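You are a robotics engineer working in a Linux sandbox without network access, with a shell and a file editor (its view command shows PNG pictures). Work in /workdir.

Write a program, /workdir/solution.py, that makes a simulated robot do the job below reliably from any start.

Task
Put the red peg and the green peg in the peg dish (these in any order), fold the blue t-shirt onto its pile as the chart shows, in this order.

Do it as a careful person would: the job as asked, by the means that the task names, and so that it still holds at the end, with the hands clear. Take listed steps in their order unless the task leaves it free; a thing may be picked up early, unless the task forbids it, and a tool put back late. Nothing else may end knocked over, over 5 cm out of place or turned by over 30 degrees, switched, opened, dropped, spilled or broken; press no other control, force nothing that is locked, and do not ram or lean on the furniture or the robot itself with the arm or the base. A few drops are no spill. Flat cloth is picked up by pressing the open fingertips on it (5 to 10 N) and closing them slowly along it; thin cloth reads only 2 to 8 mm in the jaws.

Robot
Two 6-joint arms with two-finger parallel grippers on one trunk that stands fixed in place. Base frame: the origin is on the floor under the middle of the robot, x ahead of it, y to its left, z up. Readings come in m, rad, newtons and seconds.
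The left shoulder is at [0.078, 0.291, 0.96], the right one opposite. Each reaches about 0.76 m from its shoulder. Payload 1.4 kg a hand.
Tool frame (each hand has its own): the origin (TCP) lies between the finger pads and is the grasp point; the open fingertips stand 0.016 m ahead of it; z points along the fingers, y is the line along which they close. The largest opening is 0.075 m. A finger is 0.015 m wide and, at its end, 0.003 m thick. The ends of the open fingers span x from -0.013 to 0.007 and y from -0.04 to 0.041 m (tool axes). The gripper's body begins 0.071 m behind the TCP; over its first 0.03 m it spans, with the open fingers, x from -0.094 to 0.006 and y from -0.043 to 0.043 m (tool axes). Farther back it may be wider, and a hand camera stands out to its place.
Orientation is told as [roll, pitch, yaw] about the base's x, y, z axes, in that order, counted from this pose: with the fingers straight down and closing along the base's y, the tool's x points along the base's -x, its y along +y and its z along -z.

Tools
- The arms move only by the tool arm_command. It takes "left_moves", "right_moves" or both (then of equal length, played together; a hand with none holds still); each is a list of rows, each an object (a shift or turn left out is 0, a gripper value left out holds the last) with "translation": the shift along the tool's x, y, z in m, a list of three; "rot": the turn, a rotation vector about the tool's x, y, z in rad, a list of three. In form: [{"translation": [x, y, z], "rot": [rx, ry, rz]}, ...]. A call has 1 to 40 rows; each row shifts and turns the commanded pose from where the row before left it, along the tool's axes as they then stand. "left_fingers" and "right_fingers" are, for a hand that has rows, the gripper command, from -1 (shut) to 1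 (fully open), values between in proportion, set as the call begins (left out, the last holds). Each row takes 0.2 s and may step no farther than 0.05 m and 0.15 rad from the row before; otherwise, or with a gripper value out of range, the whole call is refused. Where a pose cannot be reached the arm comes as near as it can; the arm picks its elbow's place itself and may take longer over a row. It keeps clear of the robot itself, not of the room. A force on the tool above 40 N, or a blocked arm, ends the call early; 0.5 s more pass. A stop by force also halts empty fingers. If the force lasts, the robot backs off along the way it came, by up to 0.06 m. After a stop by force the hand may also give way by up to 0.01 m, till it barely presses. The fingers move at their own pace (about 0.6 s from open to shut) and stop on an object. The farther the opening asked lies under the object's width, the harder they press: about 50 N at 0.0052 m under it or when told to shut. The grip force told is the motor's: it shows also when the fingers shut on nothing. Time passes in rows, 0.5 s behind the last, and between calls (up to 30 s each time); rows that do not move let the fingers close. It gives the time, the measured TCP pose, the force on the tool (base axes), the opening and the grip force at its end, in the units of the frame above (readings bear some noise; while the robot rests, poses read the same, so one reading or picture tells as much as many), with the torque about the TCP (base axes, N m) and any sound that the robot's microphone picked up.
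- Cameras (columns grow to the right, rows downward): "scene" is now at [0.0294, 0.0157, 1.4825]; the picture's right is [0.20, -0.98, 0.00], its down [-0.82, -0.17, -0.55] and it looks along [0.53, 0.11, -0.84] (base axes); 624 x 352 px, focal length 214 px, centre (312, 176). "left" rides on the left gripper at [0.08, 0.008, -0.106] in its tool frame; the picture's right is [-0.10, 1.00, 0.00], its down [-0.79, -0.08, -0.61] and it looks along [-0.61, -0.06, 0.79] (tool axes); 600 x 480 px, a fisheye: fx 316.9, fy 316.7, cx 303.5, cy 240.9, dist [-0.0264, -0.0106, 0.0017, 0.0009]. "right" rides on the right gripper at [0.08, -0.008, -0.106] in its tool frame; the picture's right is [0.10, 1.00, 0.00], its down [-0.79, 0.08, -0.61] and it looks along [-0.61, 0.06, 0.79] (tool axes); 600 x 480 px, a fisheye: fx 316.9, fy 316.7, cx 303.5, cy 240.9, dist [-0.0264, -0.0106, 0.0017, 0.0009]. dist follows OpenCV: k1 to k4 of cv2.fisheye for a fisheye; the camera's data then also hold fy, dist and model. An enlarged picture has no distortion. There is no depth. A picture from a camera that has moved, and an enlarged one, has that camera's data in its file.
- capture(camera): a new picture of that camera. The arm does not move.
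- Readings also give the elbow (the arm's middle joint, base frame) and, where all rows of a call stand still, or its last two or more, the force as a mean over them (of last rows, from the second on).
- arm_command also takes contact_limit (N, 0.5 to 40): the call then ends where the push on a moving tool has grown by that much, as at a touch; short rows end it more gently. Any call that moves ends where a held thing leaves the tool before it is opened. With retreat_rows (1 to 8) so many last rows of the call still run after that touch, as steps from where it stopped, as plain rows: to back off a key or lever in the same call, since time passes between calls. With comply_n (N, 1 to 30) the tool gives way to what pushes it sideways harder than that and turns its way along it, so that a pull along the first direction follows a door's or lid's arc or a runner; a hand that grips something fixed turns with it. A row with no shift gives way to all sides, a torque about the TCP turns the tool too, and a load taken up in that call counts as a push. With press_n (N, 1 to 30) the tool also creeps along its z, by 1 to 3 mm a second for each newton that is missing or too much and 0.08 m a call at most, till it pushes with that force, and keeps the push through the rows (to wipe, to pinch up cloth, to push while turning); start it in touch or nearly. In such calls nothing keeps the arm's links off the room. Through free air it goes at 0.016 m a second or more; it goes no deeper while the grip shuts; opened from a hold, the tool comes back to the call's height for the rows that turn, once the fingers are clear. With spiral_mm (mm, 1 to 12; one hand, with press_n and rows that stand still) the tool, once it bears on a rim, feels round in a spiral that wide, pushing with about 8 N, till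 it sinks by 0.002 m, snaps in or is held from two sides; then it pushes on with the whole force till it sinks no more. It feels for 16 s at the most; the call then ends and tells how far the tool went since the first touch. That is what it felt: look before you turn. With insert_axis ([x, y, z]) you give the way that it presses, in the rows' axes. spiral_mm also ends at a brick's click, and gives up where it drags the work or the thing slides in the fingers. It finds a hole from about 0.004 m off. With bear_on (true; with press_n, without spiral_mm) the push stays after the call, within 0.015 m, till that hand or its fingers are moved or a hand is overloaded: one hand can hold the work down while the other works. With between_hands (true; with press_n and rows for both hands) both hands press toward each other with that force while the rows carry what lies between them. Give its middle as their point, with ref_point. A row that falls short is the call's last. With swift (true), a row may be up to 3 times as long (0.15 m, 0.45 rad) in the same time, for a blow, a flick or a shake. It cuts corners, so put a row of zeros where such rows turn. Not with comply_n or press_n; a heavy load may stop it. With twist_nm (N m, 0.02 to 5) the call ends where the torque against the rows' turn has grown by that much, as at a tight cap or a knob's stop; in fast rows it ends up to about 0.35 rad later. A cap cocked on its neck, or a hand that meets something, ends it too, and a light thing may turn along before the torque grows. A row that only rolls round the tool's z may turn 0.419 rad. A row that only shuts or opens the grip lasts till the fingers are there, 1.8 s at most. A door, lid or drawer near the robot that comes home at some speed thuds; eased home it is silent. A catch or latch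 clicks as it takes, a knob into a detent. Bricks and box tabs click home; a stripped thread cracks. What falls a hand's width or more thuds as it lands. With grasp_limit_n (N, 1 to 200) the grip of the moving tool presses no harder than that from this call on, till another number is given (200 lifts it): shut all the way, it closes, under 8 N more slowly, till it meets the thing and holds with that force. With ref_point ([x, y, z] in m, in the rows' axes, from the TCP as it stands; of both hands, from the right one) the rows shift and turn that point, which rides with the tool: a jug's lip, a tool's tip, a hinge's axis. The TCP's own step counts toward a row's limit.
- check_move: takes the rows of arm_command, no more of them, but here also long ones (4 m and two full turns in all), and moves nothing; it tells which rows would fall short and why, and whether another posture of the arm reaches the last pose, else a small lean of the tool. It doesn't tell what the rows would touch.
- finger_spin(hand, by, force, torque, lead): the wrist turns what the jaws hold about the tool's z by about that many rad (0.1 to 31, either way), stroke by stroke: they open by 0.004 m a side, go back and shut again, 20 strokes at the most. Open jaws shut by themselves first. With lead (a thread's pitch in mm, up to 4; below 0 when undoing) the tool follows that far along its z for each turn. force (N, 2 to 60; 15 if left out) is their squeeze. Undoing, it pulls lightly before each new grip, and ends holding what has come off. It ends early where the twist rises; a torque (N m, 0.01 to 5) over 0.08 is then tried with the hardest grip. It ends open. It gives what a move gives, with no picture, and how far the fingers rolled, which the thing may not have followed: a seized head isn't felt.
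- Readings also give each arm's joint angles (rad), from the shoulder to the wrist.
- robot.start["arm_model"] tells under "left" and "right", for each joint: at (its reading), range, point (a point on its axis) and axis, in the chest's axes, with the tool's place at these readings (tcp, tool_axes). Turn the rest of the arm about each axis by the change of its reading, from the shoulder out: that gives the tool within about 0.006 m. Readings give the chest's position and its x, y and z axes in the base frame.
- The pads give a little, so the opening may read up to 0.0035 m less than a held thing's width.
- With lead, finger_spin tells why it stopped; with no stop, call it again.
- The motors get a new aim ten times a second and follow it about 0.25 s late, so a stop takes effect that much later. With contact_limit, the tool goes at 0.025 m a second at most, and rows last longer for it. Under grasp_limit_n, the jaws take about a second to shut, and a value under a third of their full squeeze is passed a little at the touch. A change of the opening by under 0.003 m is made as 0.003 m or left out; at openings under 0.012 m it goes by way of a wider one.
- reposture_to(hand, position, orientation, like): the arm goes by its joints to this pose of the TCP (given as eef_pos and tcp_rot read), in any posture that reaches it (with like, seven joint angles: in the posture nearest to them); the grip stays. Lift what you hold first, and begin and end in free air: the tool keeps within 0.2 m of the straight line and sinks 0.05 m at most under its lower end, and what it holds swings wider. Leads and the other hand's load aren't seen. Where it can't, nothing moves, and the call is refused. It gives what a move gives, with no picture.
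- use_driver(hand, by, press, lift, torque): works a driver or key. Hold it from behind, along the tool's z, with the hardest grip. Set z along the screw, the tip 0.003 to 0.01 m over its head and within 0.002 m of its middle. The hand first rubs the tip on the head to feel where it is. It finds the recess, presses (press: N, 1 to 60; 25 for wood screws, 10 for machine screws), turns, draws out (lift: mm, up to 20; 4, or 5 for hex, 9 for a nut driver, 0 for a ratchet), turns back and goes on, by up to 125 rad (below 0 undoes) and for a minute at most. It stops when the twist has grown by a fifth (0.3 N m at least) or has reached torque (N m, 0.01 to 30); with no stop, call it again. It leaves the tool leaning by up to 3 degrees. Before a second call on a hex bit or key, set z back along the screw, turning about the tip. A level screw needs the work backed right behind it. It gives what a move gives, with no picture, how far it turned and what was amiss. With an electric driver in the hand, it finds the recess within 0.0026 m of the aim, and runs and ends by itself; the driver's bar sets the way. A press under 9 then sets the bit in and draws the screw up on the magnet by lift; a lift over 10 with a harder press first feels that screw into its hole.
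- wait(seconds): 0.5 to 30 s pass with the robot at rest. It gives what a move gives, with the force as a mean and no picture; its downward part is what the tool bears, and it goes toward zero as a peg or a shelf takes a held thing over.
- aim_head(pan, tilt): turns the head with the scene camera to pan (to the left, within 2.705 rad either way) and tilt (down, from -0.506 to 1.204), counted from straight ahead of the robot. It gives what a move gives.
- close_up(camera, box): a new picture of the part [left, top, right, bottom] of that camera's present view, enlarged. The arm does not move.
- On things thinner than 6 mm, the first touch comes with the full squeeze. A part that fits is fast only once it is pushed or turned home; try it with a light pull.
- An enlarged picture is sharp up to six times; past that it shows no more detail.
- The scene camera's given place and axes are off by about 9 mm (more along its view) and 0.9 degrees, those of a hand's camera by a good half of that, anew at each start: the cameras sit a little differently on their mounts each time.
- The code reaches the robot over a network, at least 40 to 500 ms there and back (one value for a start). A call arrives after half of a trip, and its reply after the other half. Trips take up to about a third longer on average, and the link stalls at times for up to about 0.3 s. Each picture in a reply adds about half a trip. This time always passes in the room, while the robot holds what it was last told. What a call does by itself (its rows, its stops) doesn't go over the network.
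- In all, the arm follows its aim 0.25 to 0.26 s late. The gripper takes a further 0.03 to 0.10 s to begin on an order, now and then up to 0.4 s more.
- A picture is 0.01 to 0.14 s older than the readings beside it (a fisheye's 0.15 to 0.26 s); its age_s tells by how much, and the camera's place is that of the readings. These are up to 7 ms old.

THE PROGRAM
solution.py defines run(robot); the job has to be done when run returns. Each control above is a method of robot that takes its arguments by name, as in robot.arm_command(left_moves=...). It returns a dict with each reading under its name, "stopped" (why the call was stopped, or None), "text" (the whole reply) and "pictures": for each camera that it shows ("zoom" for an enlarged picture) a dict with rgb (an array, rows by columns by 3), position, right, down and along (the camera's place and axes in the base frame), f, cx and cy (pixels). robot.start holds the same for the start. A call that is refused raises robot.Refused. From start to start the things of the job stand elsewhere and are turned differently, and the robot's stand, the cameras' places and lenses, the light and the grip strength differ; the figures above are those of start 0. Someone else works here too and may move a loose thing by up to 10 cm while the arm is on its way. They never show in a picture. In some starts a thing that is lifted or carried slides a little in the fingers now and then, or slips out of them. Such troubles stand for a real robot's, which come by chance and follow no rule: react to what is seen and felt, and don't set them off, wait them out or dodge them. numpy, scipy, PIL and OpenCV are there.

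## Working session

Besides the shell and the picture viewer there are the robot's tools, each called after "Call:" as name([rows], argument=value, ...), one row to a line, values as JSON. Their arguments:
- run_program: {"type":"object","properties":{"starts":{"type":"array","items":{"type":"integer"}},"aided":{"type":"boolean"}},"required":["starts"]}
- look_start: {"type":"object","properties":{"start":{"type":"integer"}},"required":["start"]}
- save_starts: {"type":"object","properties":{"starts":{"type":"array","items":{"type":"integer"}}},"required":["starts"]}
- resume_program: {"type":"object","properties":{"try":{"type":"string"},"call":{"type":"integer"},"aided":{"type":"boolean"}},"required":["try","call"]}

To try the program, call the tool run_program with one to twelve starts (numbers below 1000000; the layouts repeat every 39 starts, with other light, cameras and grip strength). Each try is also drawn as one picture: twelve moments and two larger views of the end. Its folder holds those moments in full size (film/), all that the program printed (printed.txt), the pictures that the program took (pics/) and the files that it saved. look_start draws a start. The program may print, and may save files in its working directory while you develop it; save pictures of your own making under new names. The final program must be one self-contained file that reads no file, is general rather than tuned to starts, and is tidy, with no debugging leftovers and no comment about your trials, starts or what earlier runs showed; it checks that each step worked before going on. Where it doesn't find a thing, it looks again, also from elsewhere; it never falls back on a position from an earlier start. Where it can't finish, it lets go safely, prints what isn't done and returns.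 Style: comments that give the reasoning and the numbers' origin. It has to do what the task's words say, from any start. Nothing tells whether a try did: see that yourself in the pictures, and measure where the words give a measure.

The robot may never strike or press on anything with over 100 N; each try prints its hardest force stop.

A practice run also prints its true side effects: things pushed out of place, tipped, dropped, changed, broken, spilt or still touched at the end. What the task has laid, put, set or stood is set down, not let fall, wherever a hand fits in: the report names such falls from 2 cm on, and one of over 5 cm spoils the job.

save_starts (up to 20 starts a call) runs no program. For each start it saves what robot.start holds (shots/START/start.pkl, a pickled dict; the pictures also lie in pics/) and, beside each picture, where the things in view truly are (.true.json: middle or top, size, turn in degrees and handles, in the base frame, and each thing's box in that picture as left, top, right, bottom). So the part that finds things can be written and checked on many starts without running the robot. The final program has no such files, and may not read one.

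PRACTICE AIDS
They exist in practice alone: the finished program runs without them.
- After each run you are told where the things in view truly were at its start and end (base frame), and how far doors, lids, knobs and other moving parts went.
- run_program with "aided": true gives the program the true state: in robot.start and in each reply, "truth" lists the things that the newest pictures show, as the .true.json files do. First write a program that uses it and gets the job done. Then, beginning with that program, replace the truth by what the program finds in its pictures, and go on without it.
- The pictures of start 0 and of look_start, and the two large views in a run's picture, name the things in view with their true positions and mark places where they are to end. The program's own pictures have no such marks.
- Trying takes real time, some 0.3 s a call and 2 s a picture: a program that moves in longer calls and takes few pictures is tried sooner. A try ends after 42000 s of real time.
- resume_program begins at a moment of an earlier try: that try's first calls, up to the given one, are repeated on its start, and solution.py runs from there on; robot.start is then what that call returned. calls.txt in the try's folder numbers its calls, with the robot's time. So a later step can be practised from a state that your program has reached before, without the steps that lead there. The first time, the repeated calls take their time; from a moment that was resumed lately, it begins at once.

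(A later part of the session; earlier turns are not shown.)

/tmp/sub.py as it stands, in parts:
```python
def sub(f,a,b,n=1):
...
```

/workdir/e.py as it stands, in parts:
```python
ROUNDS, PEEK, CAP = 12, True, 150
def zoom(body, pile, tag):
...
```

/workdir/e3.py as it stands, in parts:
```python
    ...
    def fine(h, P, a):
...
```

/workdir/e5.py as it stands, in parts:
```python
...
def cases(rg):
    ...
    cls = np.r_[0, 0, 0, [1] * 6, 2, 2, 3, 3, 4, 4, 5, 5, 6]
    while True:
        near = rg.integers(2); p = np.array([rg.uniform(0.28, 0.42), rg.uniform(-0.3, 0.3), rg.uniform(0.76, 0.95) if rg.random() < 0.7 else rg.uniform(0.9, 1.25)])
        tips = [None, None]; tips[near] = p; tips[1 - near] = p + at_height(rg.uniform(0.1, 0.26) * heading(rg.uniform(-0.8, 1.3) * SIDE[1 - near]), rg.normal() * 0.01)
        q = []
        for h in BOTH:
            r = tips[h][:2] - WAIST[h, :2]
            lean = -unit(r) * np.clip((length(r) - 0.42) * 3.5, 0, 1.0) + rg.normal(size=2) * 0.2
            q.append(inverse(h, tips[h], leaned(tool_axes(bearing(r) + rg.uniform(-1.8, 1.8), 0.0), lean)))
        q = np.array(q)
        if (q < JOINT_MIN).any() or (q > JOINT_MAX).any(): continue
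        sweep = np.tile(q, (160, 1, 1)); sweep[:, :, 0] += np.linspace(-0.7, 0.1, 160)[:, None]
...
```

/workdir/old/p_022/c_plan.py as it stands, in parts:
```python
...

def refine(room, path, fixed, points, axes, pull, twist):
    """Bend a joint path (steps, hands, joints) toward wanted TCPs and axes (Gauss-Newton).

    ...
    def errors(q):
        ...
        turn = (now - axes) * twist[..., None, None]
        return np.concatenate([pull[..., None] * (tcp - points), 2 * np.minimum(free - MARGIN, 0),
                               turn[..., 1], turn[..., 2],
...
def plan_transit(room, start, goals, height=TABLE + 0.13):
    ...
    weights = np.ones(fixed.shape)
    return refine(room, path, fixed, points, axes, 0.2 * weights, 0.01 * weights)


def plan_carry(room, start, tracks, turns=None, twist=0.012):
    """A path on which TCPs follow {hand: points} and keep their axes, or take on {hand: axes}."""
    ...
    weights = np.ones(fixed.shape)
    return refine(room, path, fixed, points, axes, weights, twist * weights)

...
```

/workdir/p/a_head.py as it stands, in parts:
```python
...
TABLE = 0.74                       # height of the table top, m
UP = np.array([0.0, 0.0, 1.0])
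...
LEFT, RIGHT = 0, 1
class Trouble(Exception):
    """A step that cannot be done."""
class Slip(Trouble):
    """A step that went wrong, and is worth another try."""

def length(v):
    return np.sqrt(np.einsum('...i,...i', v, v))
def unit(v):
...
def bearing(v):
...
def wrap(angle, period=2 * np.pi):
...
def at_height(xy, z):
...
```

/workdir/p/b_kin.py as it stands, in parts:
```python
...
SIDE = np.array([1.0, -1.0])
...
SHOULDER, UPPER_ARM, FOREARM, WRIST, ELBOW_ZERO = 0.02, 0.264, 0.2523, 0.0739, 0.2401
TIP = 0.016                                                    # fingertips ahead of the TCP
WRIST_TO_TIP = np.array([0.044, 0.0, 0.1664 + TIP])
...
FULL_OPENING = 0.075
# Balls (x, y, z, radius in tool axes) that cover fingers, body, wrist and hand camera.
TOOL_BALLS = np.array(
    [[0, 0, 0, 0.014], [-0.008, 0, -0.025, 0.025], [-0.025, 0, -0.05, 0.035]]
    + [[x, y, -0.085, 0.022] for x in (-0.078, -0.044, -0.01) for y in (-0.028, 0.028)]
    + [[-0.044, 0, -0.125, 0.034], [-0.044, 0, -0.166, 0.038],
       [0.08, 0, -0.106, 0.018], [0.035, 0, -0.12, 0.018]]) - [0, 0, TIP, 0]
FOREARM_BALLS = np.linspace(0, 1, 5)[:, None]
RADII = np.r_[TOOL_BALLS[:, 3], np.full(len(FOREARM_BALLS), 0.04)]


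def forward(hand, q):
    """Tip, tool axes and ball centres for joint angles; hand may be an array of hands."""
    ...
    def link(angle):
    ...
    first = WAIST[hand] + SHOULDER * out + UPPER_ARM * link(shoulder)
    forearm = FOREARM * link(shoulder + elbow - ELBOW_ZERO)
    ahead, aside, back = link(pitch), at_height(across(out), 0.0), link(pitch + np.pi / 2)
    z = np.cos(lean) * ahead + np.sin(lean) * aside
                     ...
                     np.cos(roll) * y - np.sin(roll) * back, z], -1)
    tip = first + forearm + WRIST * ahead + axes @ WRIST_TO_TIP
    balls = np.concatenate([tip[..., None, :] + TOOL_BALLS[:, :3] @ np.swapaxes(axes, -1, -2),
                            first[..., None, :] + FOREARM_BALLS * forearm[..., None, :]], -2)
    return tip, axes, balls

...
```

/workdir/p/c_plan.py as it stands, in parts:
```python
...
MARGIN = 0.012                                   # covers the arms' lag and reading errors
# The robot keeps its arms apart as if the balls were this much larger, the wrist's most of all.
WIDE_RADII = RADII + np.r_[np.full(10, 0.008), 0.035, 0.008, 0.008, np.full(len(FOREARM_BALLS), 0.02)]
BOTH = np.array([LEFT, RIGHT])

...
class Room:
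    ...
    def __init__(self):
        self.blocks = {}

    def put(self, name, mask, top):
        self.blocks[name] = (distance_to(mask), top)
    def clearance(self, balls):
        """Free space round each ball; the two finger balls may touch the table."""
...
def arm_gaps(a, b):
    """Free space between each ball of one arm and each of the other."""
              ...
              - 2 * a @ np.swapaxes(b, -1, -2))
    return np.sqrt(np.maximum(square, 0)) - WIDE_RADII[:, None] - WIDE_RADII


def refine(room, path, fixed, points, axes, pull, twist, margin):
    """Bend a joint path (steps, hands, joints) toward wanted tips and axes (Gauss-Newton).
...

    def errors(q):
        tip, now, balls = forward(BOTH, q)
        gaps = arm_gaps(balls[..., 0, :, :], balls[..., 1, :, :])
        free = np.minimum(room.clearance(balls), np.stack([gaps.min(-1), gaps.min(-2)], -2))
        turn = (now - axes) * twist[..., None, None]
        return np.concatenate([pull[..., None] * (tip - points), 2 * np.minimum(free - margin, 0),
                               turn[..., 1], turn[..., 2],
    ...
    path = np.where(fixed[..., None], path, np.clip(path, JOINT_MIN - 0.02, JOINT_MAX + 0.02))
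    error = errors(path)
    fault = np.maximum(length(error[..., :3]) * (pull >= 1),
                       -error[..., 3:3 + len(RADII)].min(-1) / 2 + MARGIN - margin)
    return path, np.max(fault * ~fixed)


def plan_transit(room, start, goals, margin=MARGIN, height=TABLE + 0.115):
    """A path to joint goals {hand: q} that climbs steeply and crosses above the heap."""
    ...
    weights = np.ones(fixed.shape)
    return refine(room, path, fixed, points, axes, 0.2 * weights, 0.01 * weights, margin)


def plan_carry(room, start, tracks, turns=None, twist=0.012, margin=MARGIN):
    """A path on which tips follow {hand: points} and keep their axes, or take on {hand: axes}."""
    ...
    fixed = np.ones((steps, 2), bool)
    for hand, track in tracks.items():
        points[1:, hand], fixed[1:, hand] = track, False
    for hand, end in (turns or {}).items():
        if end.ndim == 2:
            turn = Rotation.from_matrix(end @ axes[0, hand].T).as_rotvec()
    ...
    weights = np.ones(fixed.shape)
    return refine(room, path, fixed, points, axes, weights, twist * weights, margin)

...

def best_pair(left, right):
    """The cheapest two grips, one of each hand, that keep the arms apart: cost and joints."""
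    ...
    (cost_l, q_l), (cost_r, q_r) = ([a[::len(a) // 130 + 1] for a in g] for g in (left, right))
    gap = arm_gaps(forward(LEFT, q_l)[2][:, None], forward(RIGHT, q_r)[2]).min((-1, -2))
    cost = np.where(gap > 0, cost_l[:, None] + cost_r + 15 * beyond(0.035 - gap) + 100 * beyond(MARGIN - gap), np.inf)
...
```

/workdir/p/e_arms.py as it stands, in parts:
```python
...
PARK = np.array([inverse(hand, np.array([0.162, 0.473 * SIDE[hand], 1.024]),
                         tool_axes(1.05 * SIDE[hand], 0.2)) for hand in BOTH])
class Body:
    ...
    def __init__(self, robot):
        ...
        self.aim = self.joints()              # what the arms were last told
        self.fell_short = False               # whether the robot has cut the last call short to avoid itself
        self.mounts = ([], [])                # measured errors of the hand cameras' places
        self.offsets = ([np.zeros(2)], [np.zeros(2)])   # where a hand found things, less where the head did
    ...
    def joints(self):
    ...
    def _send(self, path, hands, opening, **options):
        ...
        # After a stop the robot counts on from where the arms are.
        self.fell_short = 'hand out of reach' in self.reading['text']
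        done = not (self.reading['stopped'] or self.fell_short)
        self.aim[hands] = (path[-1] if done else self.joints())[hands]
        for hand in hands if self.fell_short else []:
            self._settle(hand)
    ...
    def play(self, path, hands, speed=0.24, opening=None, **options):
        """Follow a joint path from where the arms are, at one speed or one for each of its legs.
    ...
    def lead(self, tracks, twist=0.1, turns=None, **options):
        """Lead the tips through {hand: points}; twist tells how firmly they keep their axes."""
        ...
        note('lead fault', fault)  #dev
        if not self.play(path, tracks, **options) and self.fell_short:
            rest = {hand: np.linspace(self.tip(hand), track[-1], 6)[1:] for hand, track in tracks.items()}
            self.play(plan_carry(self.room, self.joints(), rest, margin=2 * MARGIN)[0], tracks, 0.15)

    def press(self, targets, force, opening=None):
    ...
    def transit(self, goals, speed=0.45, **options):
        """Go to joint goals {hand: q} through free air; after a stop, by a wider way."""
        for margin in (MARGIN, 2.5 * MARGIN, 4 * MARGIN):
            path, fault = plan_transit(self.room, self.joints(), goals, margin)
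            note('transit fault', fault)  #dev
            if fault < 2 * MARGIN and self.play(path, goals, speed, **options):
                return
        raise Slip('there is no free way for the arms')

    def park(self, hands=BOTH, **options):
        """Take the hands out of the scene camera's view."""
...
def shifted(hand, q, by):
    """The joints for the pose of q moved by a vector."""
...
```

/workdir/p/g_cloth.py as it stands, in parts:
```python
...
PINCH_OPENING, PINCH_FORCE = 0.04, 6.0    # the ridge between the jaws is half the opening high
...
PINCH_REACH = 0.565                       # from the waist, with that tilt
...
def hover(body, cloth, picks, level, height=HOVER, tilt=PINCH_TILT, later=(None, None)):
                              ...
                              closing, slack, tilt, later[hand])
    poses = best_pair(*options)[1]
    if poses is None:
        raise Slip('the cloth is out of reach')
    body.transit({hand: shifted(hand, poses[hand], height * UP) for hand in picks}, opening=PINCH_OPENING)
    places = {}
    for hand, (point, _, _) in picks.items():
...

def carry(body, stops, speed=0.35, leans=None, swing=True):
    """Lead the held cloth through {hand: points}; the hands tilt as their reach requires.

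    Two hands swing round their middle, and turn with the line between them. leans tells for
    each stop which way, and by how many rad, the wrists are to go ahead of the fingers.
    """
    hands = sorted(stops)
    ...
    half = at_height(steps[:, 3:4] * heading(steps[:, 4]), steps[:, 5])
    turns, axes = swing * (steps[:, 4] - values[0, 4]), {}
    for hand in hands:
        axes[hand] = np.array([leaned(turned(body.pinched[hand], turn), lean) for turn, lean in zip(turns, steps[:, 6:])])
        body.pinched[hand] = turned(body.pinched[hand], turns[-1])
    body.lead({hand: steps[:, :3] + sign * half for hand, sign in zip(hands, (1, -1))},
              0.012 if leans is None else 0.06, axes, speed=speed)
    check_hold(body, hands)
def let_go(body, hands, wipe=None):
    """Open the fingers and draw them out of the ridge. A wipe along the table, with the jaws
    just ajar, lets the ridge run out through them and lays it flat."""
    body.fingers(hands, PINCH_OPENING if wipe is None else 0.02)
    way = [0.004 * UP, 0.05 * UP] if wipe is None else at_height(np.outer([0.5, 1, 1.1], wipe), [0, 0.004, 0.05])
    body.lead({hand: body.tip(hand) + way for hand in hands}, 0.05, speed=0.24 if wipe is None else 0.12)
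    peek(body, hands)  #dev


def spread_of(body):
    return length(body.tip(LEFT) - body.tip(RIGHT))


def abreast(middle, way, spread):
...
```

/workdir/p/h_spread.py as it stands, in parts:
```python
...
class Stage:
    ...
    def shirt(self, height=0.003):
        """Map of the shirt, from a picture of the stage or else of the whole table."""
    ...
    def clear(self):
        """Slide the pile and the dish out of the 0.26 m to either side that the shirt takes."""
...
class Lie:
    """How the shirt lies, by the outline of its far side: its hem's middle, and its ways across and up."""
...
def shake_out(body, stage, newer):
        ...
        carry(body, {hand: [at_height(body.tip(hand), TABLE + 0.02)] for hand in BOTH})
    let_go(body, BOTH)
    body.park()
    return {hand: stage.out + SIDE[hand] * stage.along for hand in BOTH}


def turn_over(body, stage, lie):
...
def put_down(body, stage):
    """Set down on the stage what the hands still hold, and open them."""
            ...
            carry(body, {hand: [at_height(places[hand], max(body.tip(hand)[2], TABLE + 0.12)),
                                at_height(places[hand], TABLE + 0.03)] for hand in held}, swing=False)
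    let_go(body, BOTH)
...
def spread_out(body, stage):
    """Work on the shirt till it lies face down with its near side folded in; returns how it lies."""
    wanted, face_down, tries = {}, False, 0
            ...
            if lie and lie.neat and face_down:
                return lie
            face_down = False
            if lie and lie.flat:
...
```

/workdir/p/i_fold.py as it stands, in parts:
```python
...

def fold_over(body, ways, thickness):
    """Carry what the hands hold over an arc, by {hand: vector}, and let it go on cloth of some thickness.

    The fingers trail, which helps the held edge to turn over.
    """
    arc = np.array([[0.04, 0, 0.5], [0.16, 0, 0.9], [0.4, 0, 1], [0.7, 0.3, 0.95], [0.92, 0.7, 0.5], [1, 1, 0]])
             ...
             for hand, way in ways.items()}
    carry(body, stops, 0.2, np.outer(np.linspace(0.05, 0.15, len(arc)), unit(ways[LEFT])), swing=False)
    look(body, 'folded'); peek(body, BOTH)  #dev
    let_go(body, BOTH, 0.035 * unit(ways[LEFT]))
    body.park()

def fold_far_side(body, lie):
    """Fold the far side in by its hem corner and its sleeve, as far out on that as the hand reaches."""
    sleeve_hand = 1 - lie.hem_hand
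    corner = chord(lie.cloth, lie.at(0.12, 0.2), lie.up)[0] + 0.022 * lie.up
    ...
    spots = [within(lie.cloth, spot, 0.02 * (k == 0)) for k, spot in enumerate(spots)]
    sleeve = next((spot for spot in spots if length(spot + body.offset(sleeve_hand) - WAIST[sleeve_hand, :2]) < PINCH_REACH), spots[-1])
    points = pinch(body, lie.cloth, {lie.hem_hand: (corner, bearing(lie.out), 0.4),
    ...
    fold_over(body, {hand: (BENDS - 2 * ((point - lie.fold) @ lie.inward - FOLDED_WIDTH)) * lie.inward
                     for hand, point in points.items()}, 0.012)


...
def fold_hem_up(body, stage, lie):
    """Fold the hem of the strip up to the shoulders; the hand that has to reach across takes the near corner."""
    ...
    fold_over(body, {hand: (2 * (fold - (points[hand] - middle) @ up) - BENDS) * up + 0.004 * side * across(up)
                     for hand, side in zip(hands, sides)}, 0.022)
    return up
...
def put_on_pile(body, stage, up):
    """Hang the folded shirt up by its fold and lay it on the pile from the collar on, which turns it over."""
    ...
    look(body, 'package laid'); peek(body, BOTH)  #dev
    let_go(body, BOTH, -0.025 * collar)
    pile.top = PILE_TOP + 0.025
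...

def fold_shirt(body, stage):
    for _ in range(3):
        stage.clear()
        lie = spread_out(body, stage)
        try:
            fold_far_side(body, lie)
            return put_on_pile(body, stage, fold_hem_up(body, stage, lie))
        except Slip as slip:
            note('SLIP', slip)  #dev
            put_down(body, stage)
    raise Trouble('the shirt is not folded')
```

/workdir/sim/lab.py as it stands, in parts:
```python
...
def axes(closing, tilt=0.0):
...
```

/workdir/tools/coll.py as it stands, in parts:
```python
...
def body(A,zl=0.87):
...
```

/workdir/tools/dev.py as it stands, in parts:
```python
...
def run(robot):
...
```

View /workdir/view/a.png

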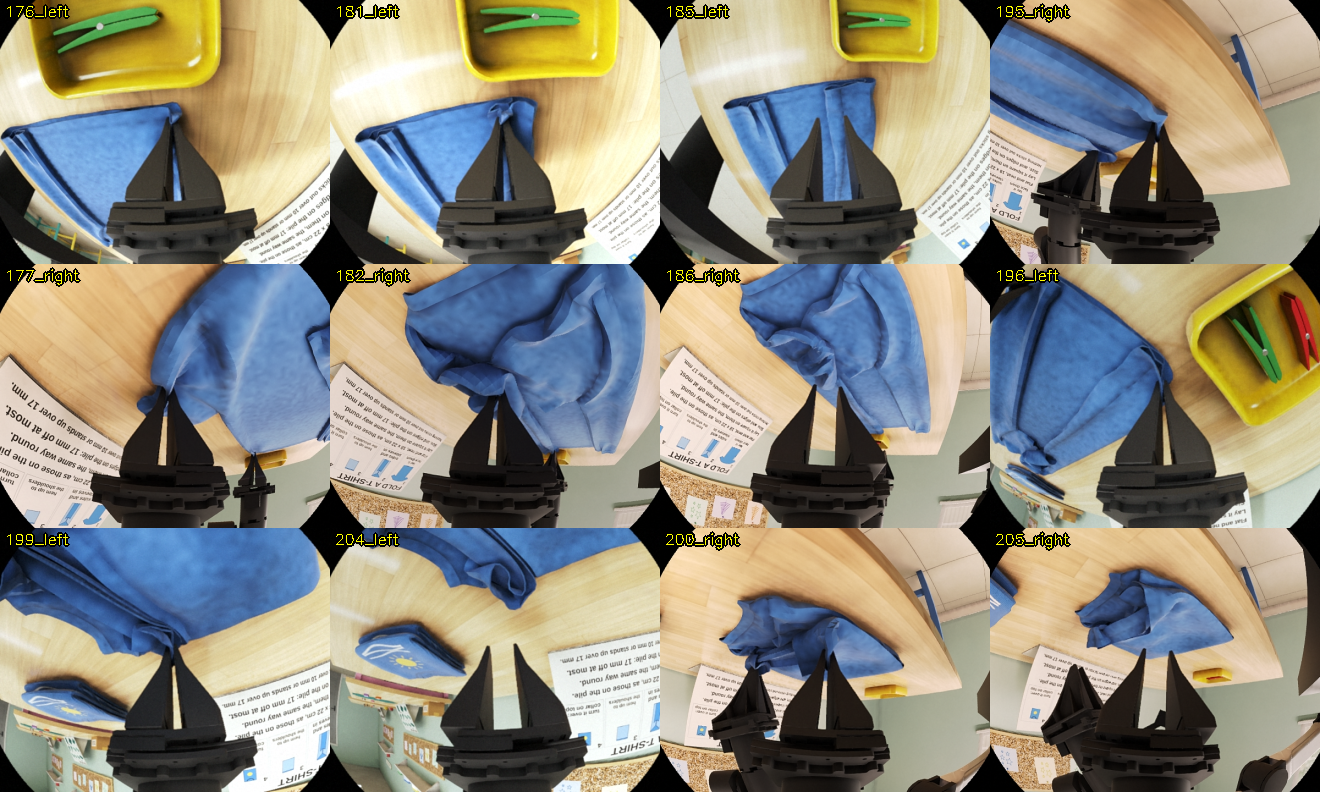

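```bash
cd /workdir && cat /tmp/sub.py && cat > /tmp/ed1.py <<'EOF'
from sub import sub
sub('p/b_kin.py', '''# Balls (x, y, z, radius in tool axes) that cover fingers, body, wrist and hand camera.
TOOL_BALLS = np.array(
    [[0, 0, 0, 0.014], [-0.008, 0, -0.025, 0.025], [-0.025, 0, -0.05, 0.035]]
    + [[x, y, -0.085, 0.022] for x in (-0.078, -0.044, -0.01) for y in (-0.028, 0.028)]
    + [[-0.044, 0, -0.125, 0.034], [-0.044, 0, -0.166, 0.038],
       [0.08, 0, -0.106, 0.018], [0.035, 0, -0.12, 0.018]]) - [0, 0, TIP, 0]
FOREARM_BALLS = np.linspace(0, 1, 5)[:, None]
RADII = np.r_[TOOL_BALLS[:, 3], np.full(len(FOREARM_BALLS), 0.04)]
''', '''# Balls that cover an arm: a place, the radius toward the room (below zero if it does not count
# there), and the radius by which the robot keeps its arms apart, as check_move tells it.
# First fingers, body, wrist and hand camera, as x, y, z in tool axes.
TOOL_BALLS = np.array(
    [[0, 0, 0, 0.014, 0.022], [-0.008, 0, -0.025, 0.025, 0.031], [-0.025, 0, -0.05, 0.035, 0.018]]
    + [[x, side * y, z, *radii] for side in SIDE for x, y, z, *radii in (
        [-0.078, 0.028, -0.085, 0.022, 0.014], [-0.044, 0.028, -0.085, 0.022, 0.018],
        [-0.01, 0.028, -0.085, 0.022, 0.006], [-0.114, 0.075, -0.073, -0.03, 0.0])]
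    + [[-0.044, 0, -0.125, 0.034, 0.03], [-0.044, 0, -0.166, 0.038, 0.036],
       [0.08, 0, -0.106, 0.018, 0.014], [0.035, 0, -0.12, 0.018, 0.007]]) - [0, 0, TIP, 0, 0]
# Then the wrist's motor and the forearm, along and across their links.
WRIST_BALLS = np.array([[-0.023, -0.083, -0.03, 0.026], [0.027, -0.076, -0.03, 0.027]])
FOREARM_BALLS = np.array([[0, 0, 0.04, 0.052], [0.063, 0, 0.04, 0.042], [0.126, 0, 0.04, 0.025],
                          [0.189, 0, 0.04, 0.023], [0.252, 0, 0.04, 0.049], [0.041, -0.063, -0.03, 0.069]])
RADII, ARM_RADII = np.vstack([balls[:, -2:] for balls in (TOOL_BALLS, WRIST_BALLS, FOREARM_BALLS)]).T
''')
sub('p/b_kin.py', '''    forearm = FOREARM * link(shoulder + elbow - ELBOW_ZERO)
''', '''    forearm = [link(shoulder + elbow - ELBOW_ZERO + turn) for turn in (0, np.pi / 2)]
''')
sub('p/b_kin.py', '''    tip = first + forearm + WRIST * ahead + axes @ WRIST_TO_TIP
    balls = np.concatenate([tip[..., None, :] + TOOL_BALLS[:, :3] @ np.swapaxes(axes, -1, -2),
                            first[..., None, :] + FOREARM_BALLS * forearm[..., None, :]], -2)
''', '''    wrist = first + FOREARM * forearm[0] + WRIST * ahead
    tip = wrist + axes @ WRIST_TO_TIP
    balls = np.concatenate([tip[..., None, :] + TOOL_BALLS[:, :3] @ np.swapaxes(axes, -1, -2),
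                            wrist[..., None, :] + WRIST_BALLS[:, :2] @ np.stack([z, back], -2),
                            first[..., None, :] + FOREARM_BALLS[:, :2] @ np.stack(forearm, -2)], -2)
''')
sub('p/c_plan.py', '''# The robot keeps its arms apart as if the balls were this much larger, the wrist's most of all.
WIDE_RADII = RADII + np.r_[np.full(10, 0.008), 0.035, 0.008, 0.008, np.full(len(FOREARM_BALLS), 0.02)]
''', '')
sub('p/c_plan.py', 'WIDE_RADII[:, None] - WIDE_RADII', 'ARM_RADII[:, None] - ARM_RADII')
sub('p/c_plan.py', '''        self.blocks = {}
''', '''        self.blocks = {}
        self.wider = np.zeros(2)          # further distance to keep from the room, and between the arms
''')
sub('p/c_plan.py', 'def refine(room, path, fixed, points, axes, pull, twist, margin):', 'def refine(room, path, fixed, points, axes, pull, twist):')
sub('p/c_plan.py', '''    def errors(q):
        tip, now, balls = forward(BOTH, q)
        gaps = arm_gaps(balls[..., 0, :, :], balls[..., 1, :, :])
        free = np.minimum(room.clearance(balls), np.stack([gaps.min(-1), gaps.min(-2)], -2))
''', '''    def errors(q, wider=room.wider):
        tip, now, balls = forward(BOTH, q)
        gaps = arm_gaps(balls[..., 0, :, :], balls[..., 1, :, :]) - wider[1]
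        free = np.minimum(room.clearance(balls) - wider[0], np.stack([gaps.min(-1), gaps.min(-2)], -2))
''')
sub('p/c_plan.py', 'np.minimum(free - margin, 0)', 'np.minimum(free - MARGIN, 0)')
sub('p/c_plan.py', '''    error = errors(path)
    fault = np.maximum(length(error[..., :3]) * (pull >= 1),
                       -error[..., 3:3 + len(RADII)].min(-1) / 2 + MARGIN - margin)
''', '''    error = errors(path, (0, 0))
    fault = np.maximum(length(error[..., :3]) * (pull >= 1), -error[..., 3:3 + len(RADII)].min(-1) / 2)
''')
sub('p/c_plan.py', 'def plan_transit(room, start, goals, margin=MARGIN, height=TABLE + 0.115):', 'def plan_transit(room, start, goals, height=TABLE + 0.115):')
sub('p/c_plan.py', '0.01 * weights, margin)', '0.01 * weights)')
sub('p/c_plan.py', 'twist=0.012, margin=MARGIN):', 'twist=0.012):')
sub('p/c_plan.py', 'twist * weights, margin)', 'twist * weights)')
sub('p/c_plan.py', 'def best_pair(left, right):', 'def best_pair(left, right, wider=0.0):')
sub('p/c_plan.py', 'forward(RIGHT, q_r)[2]).min((-1, -2))', 'forward(RIGHT, q_r)[2]).min((-1, -2)) - wider')
sub('p/e_arms.py', '''        if not self.play(path, tracks, **options) and self.fell_short:
            rest = {hand: np.linspace(self.tip(hand), track[-1], 6)[1:] for hand, track in tracks.items()}
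            self.play(plan_carry(self.room, self.joints(), rest, margin=2 * MARGIN)[0], tracks, 0.15)
''', '''        while not self.play(path, tracks, **options) and self.fell_short and self._keep_wider():
            for hand, track in tracks.items():
                passed = np.argmin(length(track - self.tip(hand)))
            rest = {hand: track[min(passed + 1, len(track) - 1):] for hand, track in tracks.items()}
            path, options = plan_carry(self.room, self.joints(), rest)[0], {'speed': 0.15}
        self.room.wider[:] = 0

    def _keep_wider(self):
        """After a stop, keep farther from the other arm if that was in the way, else from the room."""
        self.room.wider[int('other arm' in self.refusal)] += 1.5 * MARGIN
        return self.room.wider.sum() < 4 * MARGIN
''')
sub('p/e_arms.py', '''            for hand, track in tracks.items():
                passed = np.argmin(length(track - self.tip(hand)))
            rest = {hand: track[min(passed + 1, len(track) - 1):] for hand, track in tracks.items()}
''', '''            passed = np.argmin(sum(length(track - self.tip(hand)) for hand, track in tracks.items()))
            rest = {hand: track[min(passed + 1, len(track) - 1):] for hand, track in tracks.items()}
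''')
sub('p/e_arms.py', 'and self.fell_short and self._keep', 'and self.refusal and self._keep')
sub('p/e_arms.py', '''        self.fell_short = False               # whether the robot has cut the last call short to avoid itself
''', '''        self.refusal = ''                     # the reply to the last rows, if the robot cut them short
''')
sub('p/e_arms.py', '''        self.fell_short = 'hand out of reach' in self.reading['text']
        done = not (self.reading['stopped'] or self.fell_short)
''', '''        self.refusal = self.reading['text'] if 'hand out of reach' in self.reading['text'] else ''
        done = not (self.reading['stopped'] or self.refusal)
''')
sub('p/e_arms.py', 'hands if self.fell_short else []', 'hands if self.refusal else []')
sub('p/e_arms.py', '''        for margin in (MARGIN, 2.5 * MARGIN, 4 * MARGIN):
            path, fault = plan_transit(self.room, self.joints(), goals, margin)
            note('transit fault', fault)  #dev
            if fault < 2 * MARGIN and self.play(path, goals, speed, **options):
                return
        raise Slip('there is no free way for the arms')
''', '''        while True:
            path, fault = plan_transit(self.room, self.joints(), goals)
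            note('transit fault', fault)  #dev
            done = fault < 2 * MARGIN and self.play(path, goals, speed, **options)
            if done or not self._keep_wider():
                break
        self.room.wider[:] = 0
        if not done:
            raise Blocked('there is no free way for the arms')
''')
sub('p/a_head.py', '''def length(v):''', '''class Blocked(Slip):
    """A pose that the arms did not get to."""


def length(v):''')
sub('p/g_cloth.py', '''    poses = best_pair(*options)[1]
    if poses is None:
        raise Slip('the cloth is out of reach')
    body.transit({hand: shifted(hand, poses[hand], height * UP) for hand in picks}, opening=PINCH_OPENING)
''', '''    for wider in (0, 1.5 * MARGIN, 3 * MARGIN, np.inf):
        poses = best_pair(*options, wider)[1]
        if poses is None:
            raise Blocked('the cloth is out of reach')
        with contextlib.suppress(Blocked):
            body.transit({hand: shifted(hand, poses[hand], height * UP) for hand in picks}, opening=PINCH_OPENING)
            break
''')
EOF
PYTHONPATH=/tmp python /tmp/ed1.py; grep -n "fell_short\|margin\|WIDE_RADII\|FOREARM_BALLS" p/*.py sim/*.py tools/dry.py tools/dev.py; cat tools/dry.py
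```

```text
def sub(f,a,b,n=1):
    f='/workdir/'+f
    s=open(f).read(); assert a in s,(f,a); open(f,'w').write(s.replace(a,b) if n==0 else s.replace(a,b,n))
p/b_kin.py:28:FOREARM_BALLS = np.array([[0, 0, 0.04, 0.052], [0.063, 0, 0.04, 0.042], [0.126, 0, 0.04, 0.025],
p/b_kin.py:30:RADII, ARM_RADII = np.vstack([balls[:, -2:] for balls in (TOOL_BALLS, WRIST_BALLS, FOREARM_BALLS)]).T
p/b_kin.py:54:                            first[..., None, :] + FOREARM_BALLS[:, :2] @ np.stack(forearm, -2)], -2)
p/c_plan.py:60:    path and its worst fault in metres: a point missed, or a ball far inside the margin.
sim/frozen.py:70:FOREARM_BALLS = np.linspace(0, 1, 5)[:, None]
sim/frozen.py:71:RADII = np.r_[TOOL_BALLS[:, 3], np.full(len(FOREARM_BALLS), 0.04)]
sim/frozen.py:93:                            first[..., None, :] + FOREARM_BALLS * forearm[..., None, :]], -2)
sim/frozen.py:140:WIDE_RADII = RADII + np.r_[np.full(10, 0.008), 0.035, 0.008, 0.008, np.full(len(FOREARM_BALLS), 0.02)]
sim/frozen.py:184:    return np.sqrt(np.maximum(square, 0)) - WIDE_RADII[:, None] - WIDE_RADII
sim/frozen.py:192:    path and its worst fault in metres: a point missed, or a ball far inside the margin.
tools/dry.py:47:    b.fell_short=False
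# kinematics only: the folding steps on ideal cloth maps
import sys,pickle,types; sys.path.insert(0,'/workdir/tools'); import prog, numpy as np
G={}; prog.use(G,'y'); globals().update({k:v for k,v in G.items() if not k.startswith('__')})
LOG=[]
def note(*a): LOG.append(a)
for k in ('look','tell','peek'): G[k]=lambda *a,**k:None
G['note']=note; G['seen_shift']=lambda *a:np.zeros(2)
LAY=pickle.load(open('/workdir/sim/layouts.pkl','rb'))
class Dry(Body):
    def __init__(s):
        s.room=Room(); s.aim=PARK.copy(); s.offsets=([np.zeros(2)],[np.zeros(2)]); s.pinched=[DOWN,DOWN]; s.w=[0.075,0.075]; s.paths=[]
    def pose(s,h): return forward(h,s.aim[h])[:2]
    def joints(s): return s.aim.copy()
    def opening(s,h): return s.w[h] or 0.004
    def force(s,h): return np.array([0,0,6.0])
    def play(s,path,hands,speed=0,opening=None,**o):
        s.paths.append(np.array(path)); 
        for h in hands: s.aim[h]=path[-1][h]
        return True
    def fingers(s,hands,opening,**o):
        for h in hands: s.w[h]=opening
    def press(s,targets,force,opening=None):
        s.lead({h:p+np.outer([0.025,0.012,0],UP) for h,p in targets.items()})
    def hand_view(s,h): return None
    def scene(s,r=None): return None
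def rect(m,a,size): return polygon(placed(CORNERS*size,np.array(m[:2],float),a))
class DBox(Box):
    def locate(s):
        s.map=s.cover=rect(s.middle,s.angle,s.size); s.body.room.put(s.name,s.map,s.top)
    def drag(s,cost):
        s.middle,s.angle=s.best_pose(cost); note('drag',s.middle,np.degrees(s.angle),float(cost(s.middle,s.angle))); s.locate()
    def push(s,cost,free): s.drag(cost)
def world(n):
    L=LAY[n]; b=Dry(); t=types.SimpleNamespace(); a,d=L['front']; t.depth=MAP_POINTS@heading(a)-d; c=L['chart']
    t.chart=rect(np.array(c[:2])+0.05*heading(c[2]),c[2],np.array([0.12,0.42])); b.room.put('chart',t.chart,TABLE+0.27)
    t.dish=rect(L['dish'],L['dish'][2],DISH_SIZE); G['Box']=DBox
    G['find_pile']=lambda b,t:DBox(b,'pile',None,PILE_SIZE,PILE_TOP,np.array(L['pile'][:2]),wrap(L['pile'][2]+np.pi/2))
    st=Stage(b,t); st.shirt=lambda h=0:st.cloth; st.cloth=np.zeros(MAP_SHAPE,bool); st.clear(); return b,st
def shape(st,hem_hand,skew,pts,shift=0.0):
    out=heading(bearing(st.out)+skew); up=-SIDE[hem_hand]*across(out); o=st.at(shift+0.008,min(0.03,np.sqrt(0.56**2-(st.middle[0]-0.135)**2)-0.48)*SIDE[hem_hand])-0.197*up
    return polygon([o+a*out+b*up for a,b in pts])
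HALF=[tuple(p) for p in PATTERN]+[(0,0.40),(-0.052,0.423),(-0.091,0.40),(-0.091,0)]
STRIP=[(0.091,0),(0.091,0.40),(0.052,0.423),(0,0.40),(-0.052,0.423),(-0.091,0.40),(-0.091,0)]
PACK=[(0.091,0.205),(0.091,0.42),(-0.091,0.42),(-0.091,0.205)]
def step(b,f):
    LOG.clear(); b.aim=PARK.copy()
    b.fell_short=False
    try: f(); r=''
    except Trouble as e: r=str(e)
    fl=[a[1] for a in LOG if 'fault' in a[0]]
    return ' '.join(f'{1000*x:.0f}' if x>0.006 else '.' for x in fl)+' '+r
def run(n,hem,skew,which='tfhp'):
    skew=skew*SIDE[hem]
    b,st=world(n); G['hanging']=lambda *a:(0.3,0.3,True); out=[]
    lie=Lie(shape(st,hem,skew,HALF),st)
    if 't' in which: out.append(step(b,lambda:turn_over(b,st,lie)))
    if 'f' in which: out.append(step(b,lambda:fold_far_side(b,lie)))
    st.cloth=shape(st,hem,skew,STRIP)
    if 'h' in which: out.append(step(b,lambda:fold_hem_up(b,st,lie)))
    st.cloth=shape(st,hem,skew,PACK)
    if 'p' in which: out.append(step(b,lambda:put_on_pile(b,st,lie.up))); out.append(str([a[1:] for a in LOG if a[0]=='drag']))
    return f'{n} x {st.middle[0]:.2f} y {st.middle[1]:.2f} a {bearing(st.out):.1f} hem {hem} skew {skew}: '+' | '.join(out)
if __name__=='__main__':
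    from multiprocessing import Pool
    jobs=[(int(n),h,s,sys.argv[1]) for n in sys.argv[3:] for h in (0,1) for s in eval(sys.argv[2])]
    for r in Pool(2).starmap(run,jobs): print(r)
```

```bash
cd /workdir && cat > /tmp/ed2.py <<'EOF'
from sub import sub
sub('p/g_cloth.py', 'def carry(body, stops, speed=0.35, leans=None, swing=True):', 'def carry(body, stops, speed=0.35, leans=None, spins=None):')
sub('p/g_cloth.py', '''    Two hands swing round their middle, and turn with the line between them. leans tells for
    each stop which way, and by how many rad, the wrists are to go ahead of the fingers.
''', '''    Two hands swing round their middle. They turn with the line between them, or else by their
    spins. leans tells for each stop which way, and by how many rad, the wrists go ahead of the fingers.
''')
sub('p/g_cloth.py', '''    turns, axes = swing * (steps[:, 4] - values[0, 4]), {}
    for hand in hands:
''', '''    axes = {}
    for hand in hands:
        turns = steps[:, 4] - values[0, 4] if spins is None else spins[hand] * np.minimum(1.3 * fine / fine[-1], 1)
''')
sub('p/g_cloth.py', '0.012 if leans is None else 0.06, axes', '0.012 if leans is None else 0.04, axes')
sub('p/g_cloth.py', '''    """Open the fingers and draw them out of the ridge. A wipe along the table, with the jaws
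    just ajar, lets the ridge run out through them and lays it flat."""
    body.fingers(hands, PINCH_OPENING if wipe is None else 0.02)
    way = [0.004 * UP, 0.05 * UP] if wipe is None else at_height(np.outer([0.5, 1, 1.1], wipe), [0, 0.004, 0.05])
    body.lead({hand: body.tip(hand) + way for hand in hands}, 0.05, speed=0.24 if wipe is None else 0.12)
''', '''    """Open the fingers and draw them out of the ridge.

    A wipe goes across the ridge, about as a vector says, so that the rear finger lays it flat.
    """
    body.fingers(hands, PINCH_OPENING)
    tracks = {hand: body.tip(hand) + np.outer([0.004, 0.05], UP) for hand in hands}
    for hand in hands if wipe is not None else []:
        closing = body.pinched[hand][:2, 1]
        way = length(wipe) * unit(wipe + 2 * (closing @ wipe) * closing)
        tracks[hand] = body.tip(hand) + at_height(np.outer([0.3, 0.6, 0.9, 1, 1], way), [0, -0.002, -0.002, 0.01, 0.05])
    body.lead(tracks, 0.05, speed=0.24 if wipe is None else 0.14)
''')
sub('p/h_spread.py', 'for hand in held}, swing=False)', 'for hand in held}, spins=(0, 0))')
sub('p/i_fold.py', 'def fold_over(body, ways, thickness):', 'def fold_over(body, ways, thickness, lean, wipe):')
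sub('p/i_fold.py', '''    The fingers trail, which helps the held edge to turn over.
''', '''    The ridge in the fingers stays upright while the flap turns over, so the edge ends curled back.
    To keep that curl plain and open, each hand turns to the mirror image of its grip and leans.
''')
sub('p/i_fold.py', '''    carry(body, stops, 0.2, np.outer(np.linspace(0.05, 0.15, len(arc)), unit(ways[LEFT])), swing=False)
''', '''    spins = [2 * wrap(bearing(ways[hand]) - bearing(body.pinched[hand][:, 1]), np.pi) for hand in BOTH]
    carry(body, stops, 0.2, np.outer(lean * arc[:, 0], unit(ways[LEFT])), np.clip(spins, -1.3, 1.3))
''')
sub('p/i_fold.py', 'let_go(body, BOTH, 0.035 * unit(ways[LEFT]))', 'let_go(body, BOTH, wipe * unit(ways[LEFT]))')
sub('p/i_fold.py', '''def fold_far_side(body, lie):
    """Fold the far side in by its hem corner and its sleeve, as far out on that as the hand reaches."""
''', '''def fold_far_side(body, stage):
    """Fold the far side in by its hem corner and its sleeve, as far out on that as the hand reaches."""
    lie = Lie(stage.shirt(), stage)
    if not lie.neat:
        raise Slip('the shirt does not lie flat')
''')
sub('p/i_fold.py', 'WAIST[sleeve_hand, :2]) < PINCH_REACH)', 'WAIST[sleeve_hand, :2]) < PINCH_REACH + 0.012)')
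sub('p/i_fold.py', '''for hand, point in points.items()}, 0.012)
''', '''for hand, point in points.items()}, 0.012, 0.5, 0.08)
    return lie
''')
sub('p/i_fold.py', 'for hand, side in zip(hands, sides)}, 0.022)', 'for hand, side in zip(hands, sides)}, 0.022, 0.3, 0.07)')
sub('p/i_fold.py', 'let_go(body, BOTH, -0.025 * collar)', 'let_go(body, BOTH, -0.045 * collar)')
sub('p/i_fold.py', '''def fold_shirt(body, stage):
    for _ in range(3):
        stage.clear()
        lie = spread_out(body, stage)
        try:
            fold_far_side(body, lie)
            return put_on_pile(body, stage, fold_hem_up(body, stage, lie))
        except Slip as slip:
            note('SLIP', slip)  #dev
            put_down(body, stage)
    raise Trouble('the shirt is not folded')
''', '''def with_retry(step, body, stage, *more):
    """Each step first checks how the shirt lies, so one that slipped can simply be begun again."""
    for last in (False, True):
        try:
            return step(body, stage, *more)
        except Slip as slip:
            note('SLIP', slip)  #dev
            put_down(body, stage)
            if last:
                raise


def fold_shirt(body, stage):
    for _ in range(ATTEMPTS):
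        stage.clear()
        spread_out(body, stage)
        with contextlib.suppress(Slip):
            lie = with_retry(fold_far_side, body, stage)
            up = with_retry(fold_hem_up, body, stage, lie)
            return with_retry(put_on_pile, body, stage, up)
    raise Trouble('the shirt is not folded')
''')
sub('p/h_spread.py', '''    """Work on the shirt till it lies face down with its near side folded in; returns how it lies."""''', '''    """Work on the shirt till it lies face down with its near side folded in."""''')
sub('p/h_spread.py', '''                return lie
''', '''                return
''')
sub('p/h_spread.py', '''    let_go(body, BOTH)
    body.park()


def spread_out''', '''    if low := [hand for hand in BOTH if np.abs(body.aim[hand] - PARK[hand]).max() > 0.1]:
        let_go(body, low)
    body.park()


def spread_out''')
sub('tools/dry.py', "b.fell_short=False", "b.refusal=''")
sub('tools/dry.py', "    if 'f' in which: out.append(step(b,lambda:fold_far_side(b,lie)))", "    st.cloth=lie.cloth\n    if 'f' in which: out.append(step(b,lambda:fold_far_side(b,st)))")
sub('e.py', 'ROUNDS, PEEK, CAP = 12, True, 150', 'ROUNDS, PEEK, CAP, ATTEMPTS = 12, True, 150, 1')
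EOF
PYTHONPATH=/tmp python /tmp/ed2.py; time python tools/dry.py tfhp "(0.03,0.07)" 19 12 4 16 28 6 2>&1 | cut -c1-220
```

```text
19 x 0.38 y 0.00 a -0.0 hem 0 skew 0.03: . . . . . .  | . . . . .  | . . 34 14 .  | . . . . 7 7 .  | [(array([ 0.405, -0.33 ]), np.float64(-7.081688194767061), 0.08742213239848176)]
19 x 0.38 y 0.00 a -0.0 hem 0 skew 0.07: . . . . . .  | . . . . .  | . . 31 13 .  | . . . . 7 6 .  | [(array([ 0.405, -0.34 ]), np.float64(-7.081688194767061), 0.08881794279010671)]
19 x 0.38 y 0.00 a -0.0 hem 1 skew -0.03: . . . . . .  | . . . . .  | . . 33 13 .  | . . . . 10 12 .  | [(array([ 0.405, -0.18 ]), np.float64(-7.081688194767061), 0.014140815280171304)]
19 x 0.38 y 0.00 a -0.0 hem 1 skew -0.07: . . . . . .  | . . . . .  | . . 29 15 .  | . . . . 25 24 .  | [(array([ 0.405, -0.18 ]), np.float64(-7.081688194767061), 0.014140815280171304)]
12 x 0.38 y 0.00 a -0.0 hem 0 skew 0.03: . . . . . .  | . . . . .  | . . 34 14 8  | . . . . . 8 .  | [(array([ 0.402, -0.323]), np.float64(1.2704220486917661), 0.07427920026755179)]
12 x 0.38 y 0.00 a -0.0 hem 0 skew 0.07: . . . . . .  | . . . . .  | . . 31 13 .  | . . . . . 11 .  | [(array([ 0.402, -0.323]), np.float64(6.999999999999997), 0.0756656215876772)]
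12 x 0.38 y 0.00 a -0.0 hem 1 skew -0.03: . . . . . .  | . . . . .  | . . 33 13 .  | . . . . 8 28 .  | [(array([ 0.412, -0.153]), np.float64(6.999999999999997), 0.0014999999999999987)]
12 x 0.38 y 0.00 a -0.0 hem 1 skew -0.07: . . . . . .  | . . . . .  | . . 29 15 .  | . . . . 16 14 .  | [(array([ 0.412, -0.153]), np.float64(6.999999999999997), 0.0014999999999999987)]
4 x 0.39 y 0.00 a -0.0 hem 0 skew 0.03: . . . . . .  | . . . . .  | . . 30 13 .  | . . . . . 7 .  | [(array([ 0.401, -0.326]), np.float64(0.4591559026164656), 0.07639071400842455)]
4 x 0.39 y 0.00 a -0.0 hem 0 skew 0.07: . . . . . .  | . . . . .  | . . 33 13 .  | . . . . . 6 .  | [(array([ 0.401, -0.326]), np.float64(0.4591559026164656), 0.07887410765121645)]
4 x 0.39 y 0.00 a -0.0 hem 1 skew -0.03: . . . . . .  | . . . . .  | . . 30 11 .  | . . . . 17 . .  | [(array([ 0.401, -0.216]), np.float64(0.4591559026164656), 0.011504412882169671)]
4 x 0.39 y 0.00 a -0.0 hem 1 skew -0.07: . . . . . .  | . . . . .  | . . 30 14 .  | . . . . 9 . .  | [(array([ 0.401, -0.216]), np.float64(0.4591559026164656), 0.011504412882169671)]
16 x 0.38 y 0.05 a -0.0 hem 0 skew 0.03: . . . . . .  | 7 . . . .  | . . 15 . .  | . . . . . 8 .  | [(array([ 0.394, -0.278]), np.float64(0.0), 0.049965729676249696)]
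16 x 0.38 y 0.05 a -0.0 hem 0 skew 0.07: . . . . . .  | . . . . .  | . . 19 10 .  | . . . . . 8 .  | [(array([ 0.404, -0.278]), np.float64(5.729577951308231), 0.04825752606774776)]
16 x 0.38 y 0.05 a -0.0 hem 1 skew -0.03: . . . . . .  | . . . . .  | . . 37 13 .  | . . . . 16 . .  | [(array([ 0.414, -0.218]), np.float64(5.729577951308231), 0.017150770138594666)]
16 x 0.38 y 0.05 a -0.0 hem 1 skew -0.07: . . . . . .  | . . . . .  | . . 38 20 .  | . . . 14 27 12 .  | [(array([ 0.414, -0.218]), np.float64(5.729577951308231), 0.017150770138594666)]
28 x 0.40 y 0.00 a -0.0 hem 0 skew 0.03: . . . . . .  | . . . . .  | . . 34 18 8  | . . . . . 9 .  | [(array([ 0.396, -0.33 ]), np.float64(2.8011828137674613), 0.08443377071317731)]
28 x 0.40 y 0.00 a -0.0 hem 0 skew 0.07: . . . . . .  | . . . . .  | . . 34 11 .  | . . . . . 9 .  | [(array([ 0.396, -0.33 ]), np.float64(2.8011828137674613), 0.08542624349453984)]
28 x 0.40 y 0.00 a -0.0 hem 1 skew -0.03: . . . . . .  | . . . . .  | . . 37 9 .  | . . . 11 9 . .  | [(array([ 0.456, -0.18 ]), np.float64(8.530760765075692), 0.013435028842544404)]
28 x 0.40 y 0.00 a -0.0 hem 1 skew -0.07: . . . . . .  | . . . . .  | . . 34 14 .  | . 15 . . . . .  | [(array([ 0.456, -0.18 ]), np.float64(8.530760765075692), 0.013435028842544404)]
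6 x 0.40 y 0.00 a -0.0 hem 0 skew 0.03: . . . . . .  | . . . . .  | . . 34 18 8  | . . . . . 7 .  | [(array([ 0.398, -0.332]), np.float64(0.5408440973835517), 0.0833197972121801)]
6 x 0.40 y 0.00 a -0.0 hem 0 skew 0.07: . . . . . .  | . . . . .  | . . 34 11 .  | . . . . . 7 .  | [(array([ 0.398, -0.332]), np.float64(0.5408440973835517), 0.08633797261994111)]
6 x 0.40 y 0.00 a -0.0 hem 1 skew -0.03: . . . . . .  | . . . . .  | . . 37 9 .  | . . . . 8 . .  | [(array([ 0.448, -0.192]), np.float64(12.000000000000018), 0.0130862523283024)]
6 x 0.40 y 0.00 a -0.0 hem 1 skew -0.07: . . . . . .  | . . . . .  | . . 34 14 .  | . . . . 14 . .  | [(array([ 0.448, -0.192]), np.float64(12.000000000000018), 0.0130862523283024)]
real	0m23.899s
user	0m41.889s
sys	0m3.561s
```

```bash
cd /workdir && cat > tools/dbg.py <<'EOF'
import sys; sys.path.insert(0,'/workdir/tools'); import dry; from dry import *
np.set_printoptions(precision=2,suppress=True,linewidth=200)
pc=G['plan_carry']
def spy(room,start,tracks,turns=None,twist=0.012):
    path,f=pc(room,start,tracks,turns,twist)
    if f>float(sys.argv[5]) if len(sys.argv)>5 else f>0.008:
        tip,ax,balls=forward(BOTH,path); print('fault',f)
        for k in list(range(0,len(path),3))+[len(path)-1]:
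            e=[1000*length(tip[k,h]-tracks[h][k-1]) if k and h in tracks else 0 for h in BOTH]; g=arm_gaps(balls[k,0],balls[k,1]); c=room.clearance(balls[k])
            print(k,'tips',tip[k].ravel(),'err',np.round(e),'gap %.0f'%(1000*g.min()),np.unravel_index(g.argmin(),g.shape)[0],np.unravel_index(g.argmin(),g.shape)[1],'free',np.round(1000*c.min(1)),c.argmin(1),'q',path[k,0,3:],path[k,1,3:],'z',ax[k,:,:2,2].ravel(),'yaw',np.round(np.degrees(bearing(-ax[k,:,:,0]))))
    return path,f
G['plan_carry']=spy
print(run(int(sys.argv[1]),int(sys.argv[2]),float(sys.argv[3]),sys.argv[4]))
EOF
python tools/dbg.py 19 0 0.05 h
```

```text
fault 0.027552159094475687
0 tips [0.45 0.21 0.74 0.31 0.2  0.75] err [0 0] gap 33 18 21 free [34. 25.] [ 2 13] q [ 0.82  1.57 -0.34] [0.77 1.74 0.45] z [-0.    0.    0.29  0.22] yaw [-35.  37.]
3 tips [0.45 0.2  0.79 0.31 0.19 0.79] err [0. 1.] gap 21 18 21 free [61. 12.] [ 0 13] q [ 0.91  1.57 -0.13] [0.87 1.76 0.61] z [ 0.02 -0.    0.3   0.19] yaw [-23.  27.]
6 tips [0.46 0.18 0.82 0.31 0.17 0.82] err [1. 2.] gap 10 18 15 free [99. 11.] [ 0 13] q [1.01 1.58 0.09] [0.96 1.77 0.67] z [ 0.04 -0.01  0.29  0.15] yaw [-12.  22.]
9 tips [0.46 0.14 0.85 0.31 0.13 0.85] err [4. 3.] gap 10 13 3 free [140.  11.] [ 2 13] q [0.95 1.62 0.37] [1.05 1.87 0.92] z [ 0.16 -0.01  0.34  0.02] yaw [0. 8.]
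12 tips [0.46 0.08 0.85 0.31 0.07 0.86] err [6. 8.] gap -5 19 15 free [144.  39.] [ 2 13] q [1.07 1.71 0.6 ] [1.08 1.82 1.14] z [ 0.18  0.06  0.26 -0.05] yaw [  6. -10.]
15 tips [ 0.47  0.01  0.85  0.32 -0.    0.86] err [3. 2.] gap 2 20 15 free [150.  41.] [ 2 13] q [1.01 1.89 0.98] [0.96 1.82 1.22] z [ 0.36  0.11  0.23 -0.1 ] yaw [ 20. -21.]
18 tips [ 0.47 -0.05  0.83  0.32 -0.06  0.84] err [4. 3.] gap 1 20 15 free [130.  38.] [ 2 13] q [1.08 1.83 1.18] [0.92 1.86 1.29] z [ 0.34  0.05  0.2  -0.2 ] yaw [ 29. -29.]
21 tips [ 0.47 -0.09  0.82  0.32 -0.1   0.78] err [16. 19.] gap 10 20 20 free [113.  61.] [2 2] q [1.03 1.91 1.19] [1.47 1.91 1.04] z [ 0.42  0.04 -0.15 -0.58] yaw [ 27. -12.]
24 tips [ 0.49 -0.12  0.77  0.3  -0.11  0.76] err [13. 28.] gap 5 11 7 free [21. 42.] [13  2] q [0.83 2.47 0.9 ] [1.09 1.74 1.05] z [ 0.78  0.23 -0.18 -0.35] yaw [ -2. -22.]
24 tips [ 0.49 -0.12  0.77  0.3  -0.11  0.76] err [13. 28.] gap 5 11 7 free [21. 42.] [13  2] q [0.83 2.47 0.9 ] [1.09 1.74 1.05] z [ 0.78  0.23 -0.18 -0.35] yaw [ -2. -22.]
fault 0.013676885440724278
0 tips [ 0.49 -0.12  0.77  0.3  -0.11  0.76] err [0 0] gap 5 11 7 free [21. 42.] [13  2] q [0.83 2.47 0.9 ] [1.09 1.74 1.05] z [ 0.78  0.23 -0.18 -0.35] yaw [ -2. -22.]
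3 tips [ 0.5  -0.18  0.78  0.28 -0.16  0.76] err [14.  8.] gap 10 21 20 free [ 9. 32.] [13  2] q [0.47 2.49 0.71] [1.21 1.8  0.89] z [ 0.88  0.08 -0.3  -0.48] yaw [ -0. -16.]
5 tips [ 0.51 -0.18  0.83  0.28 -0.17  0.8 ] err [8. 8.] gap 11 21 12 free [43. 55.] [13 13] q [0.44 2.56 0.64] [1.34 1.79 0.84] z [ 0.92  0.09 -0.34 -0.48] yaw [ -0. -15.]
19 x 0.38 y 0.00 a -0.0 hem 0 skew 0.05: . . 28 14 . 
```

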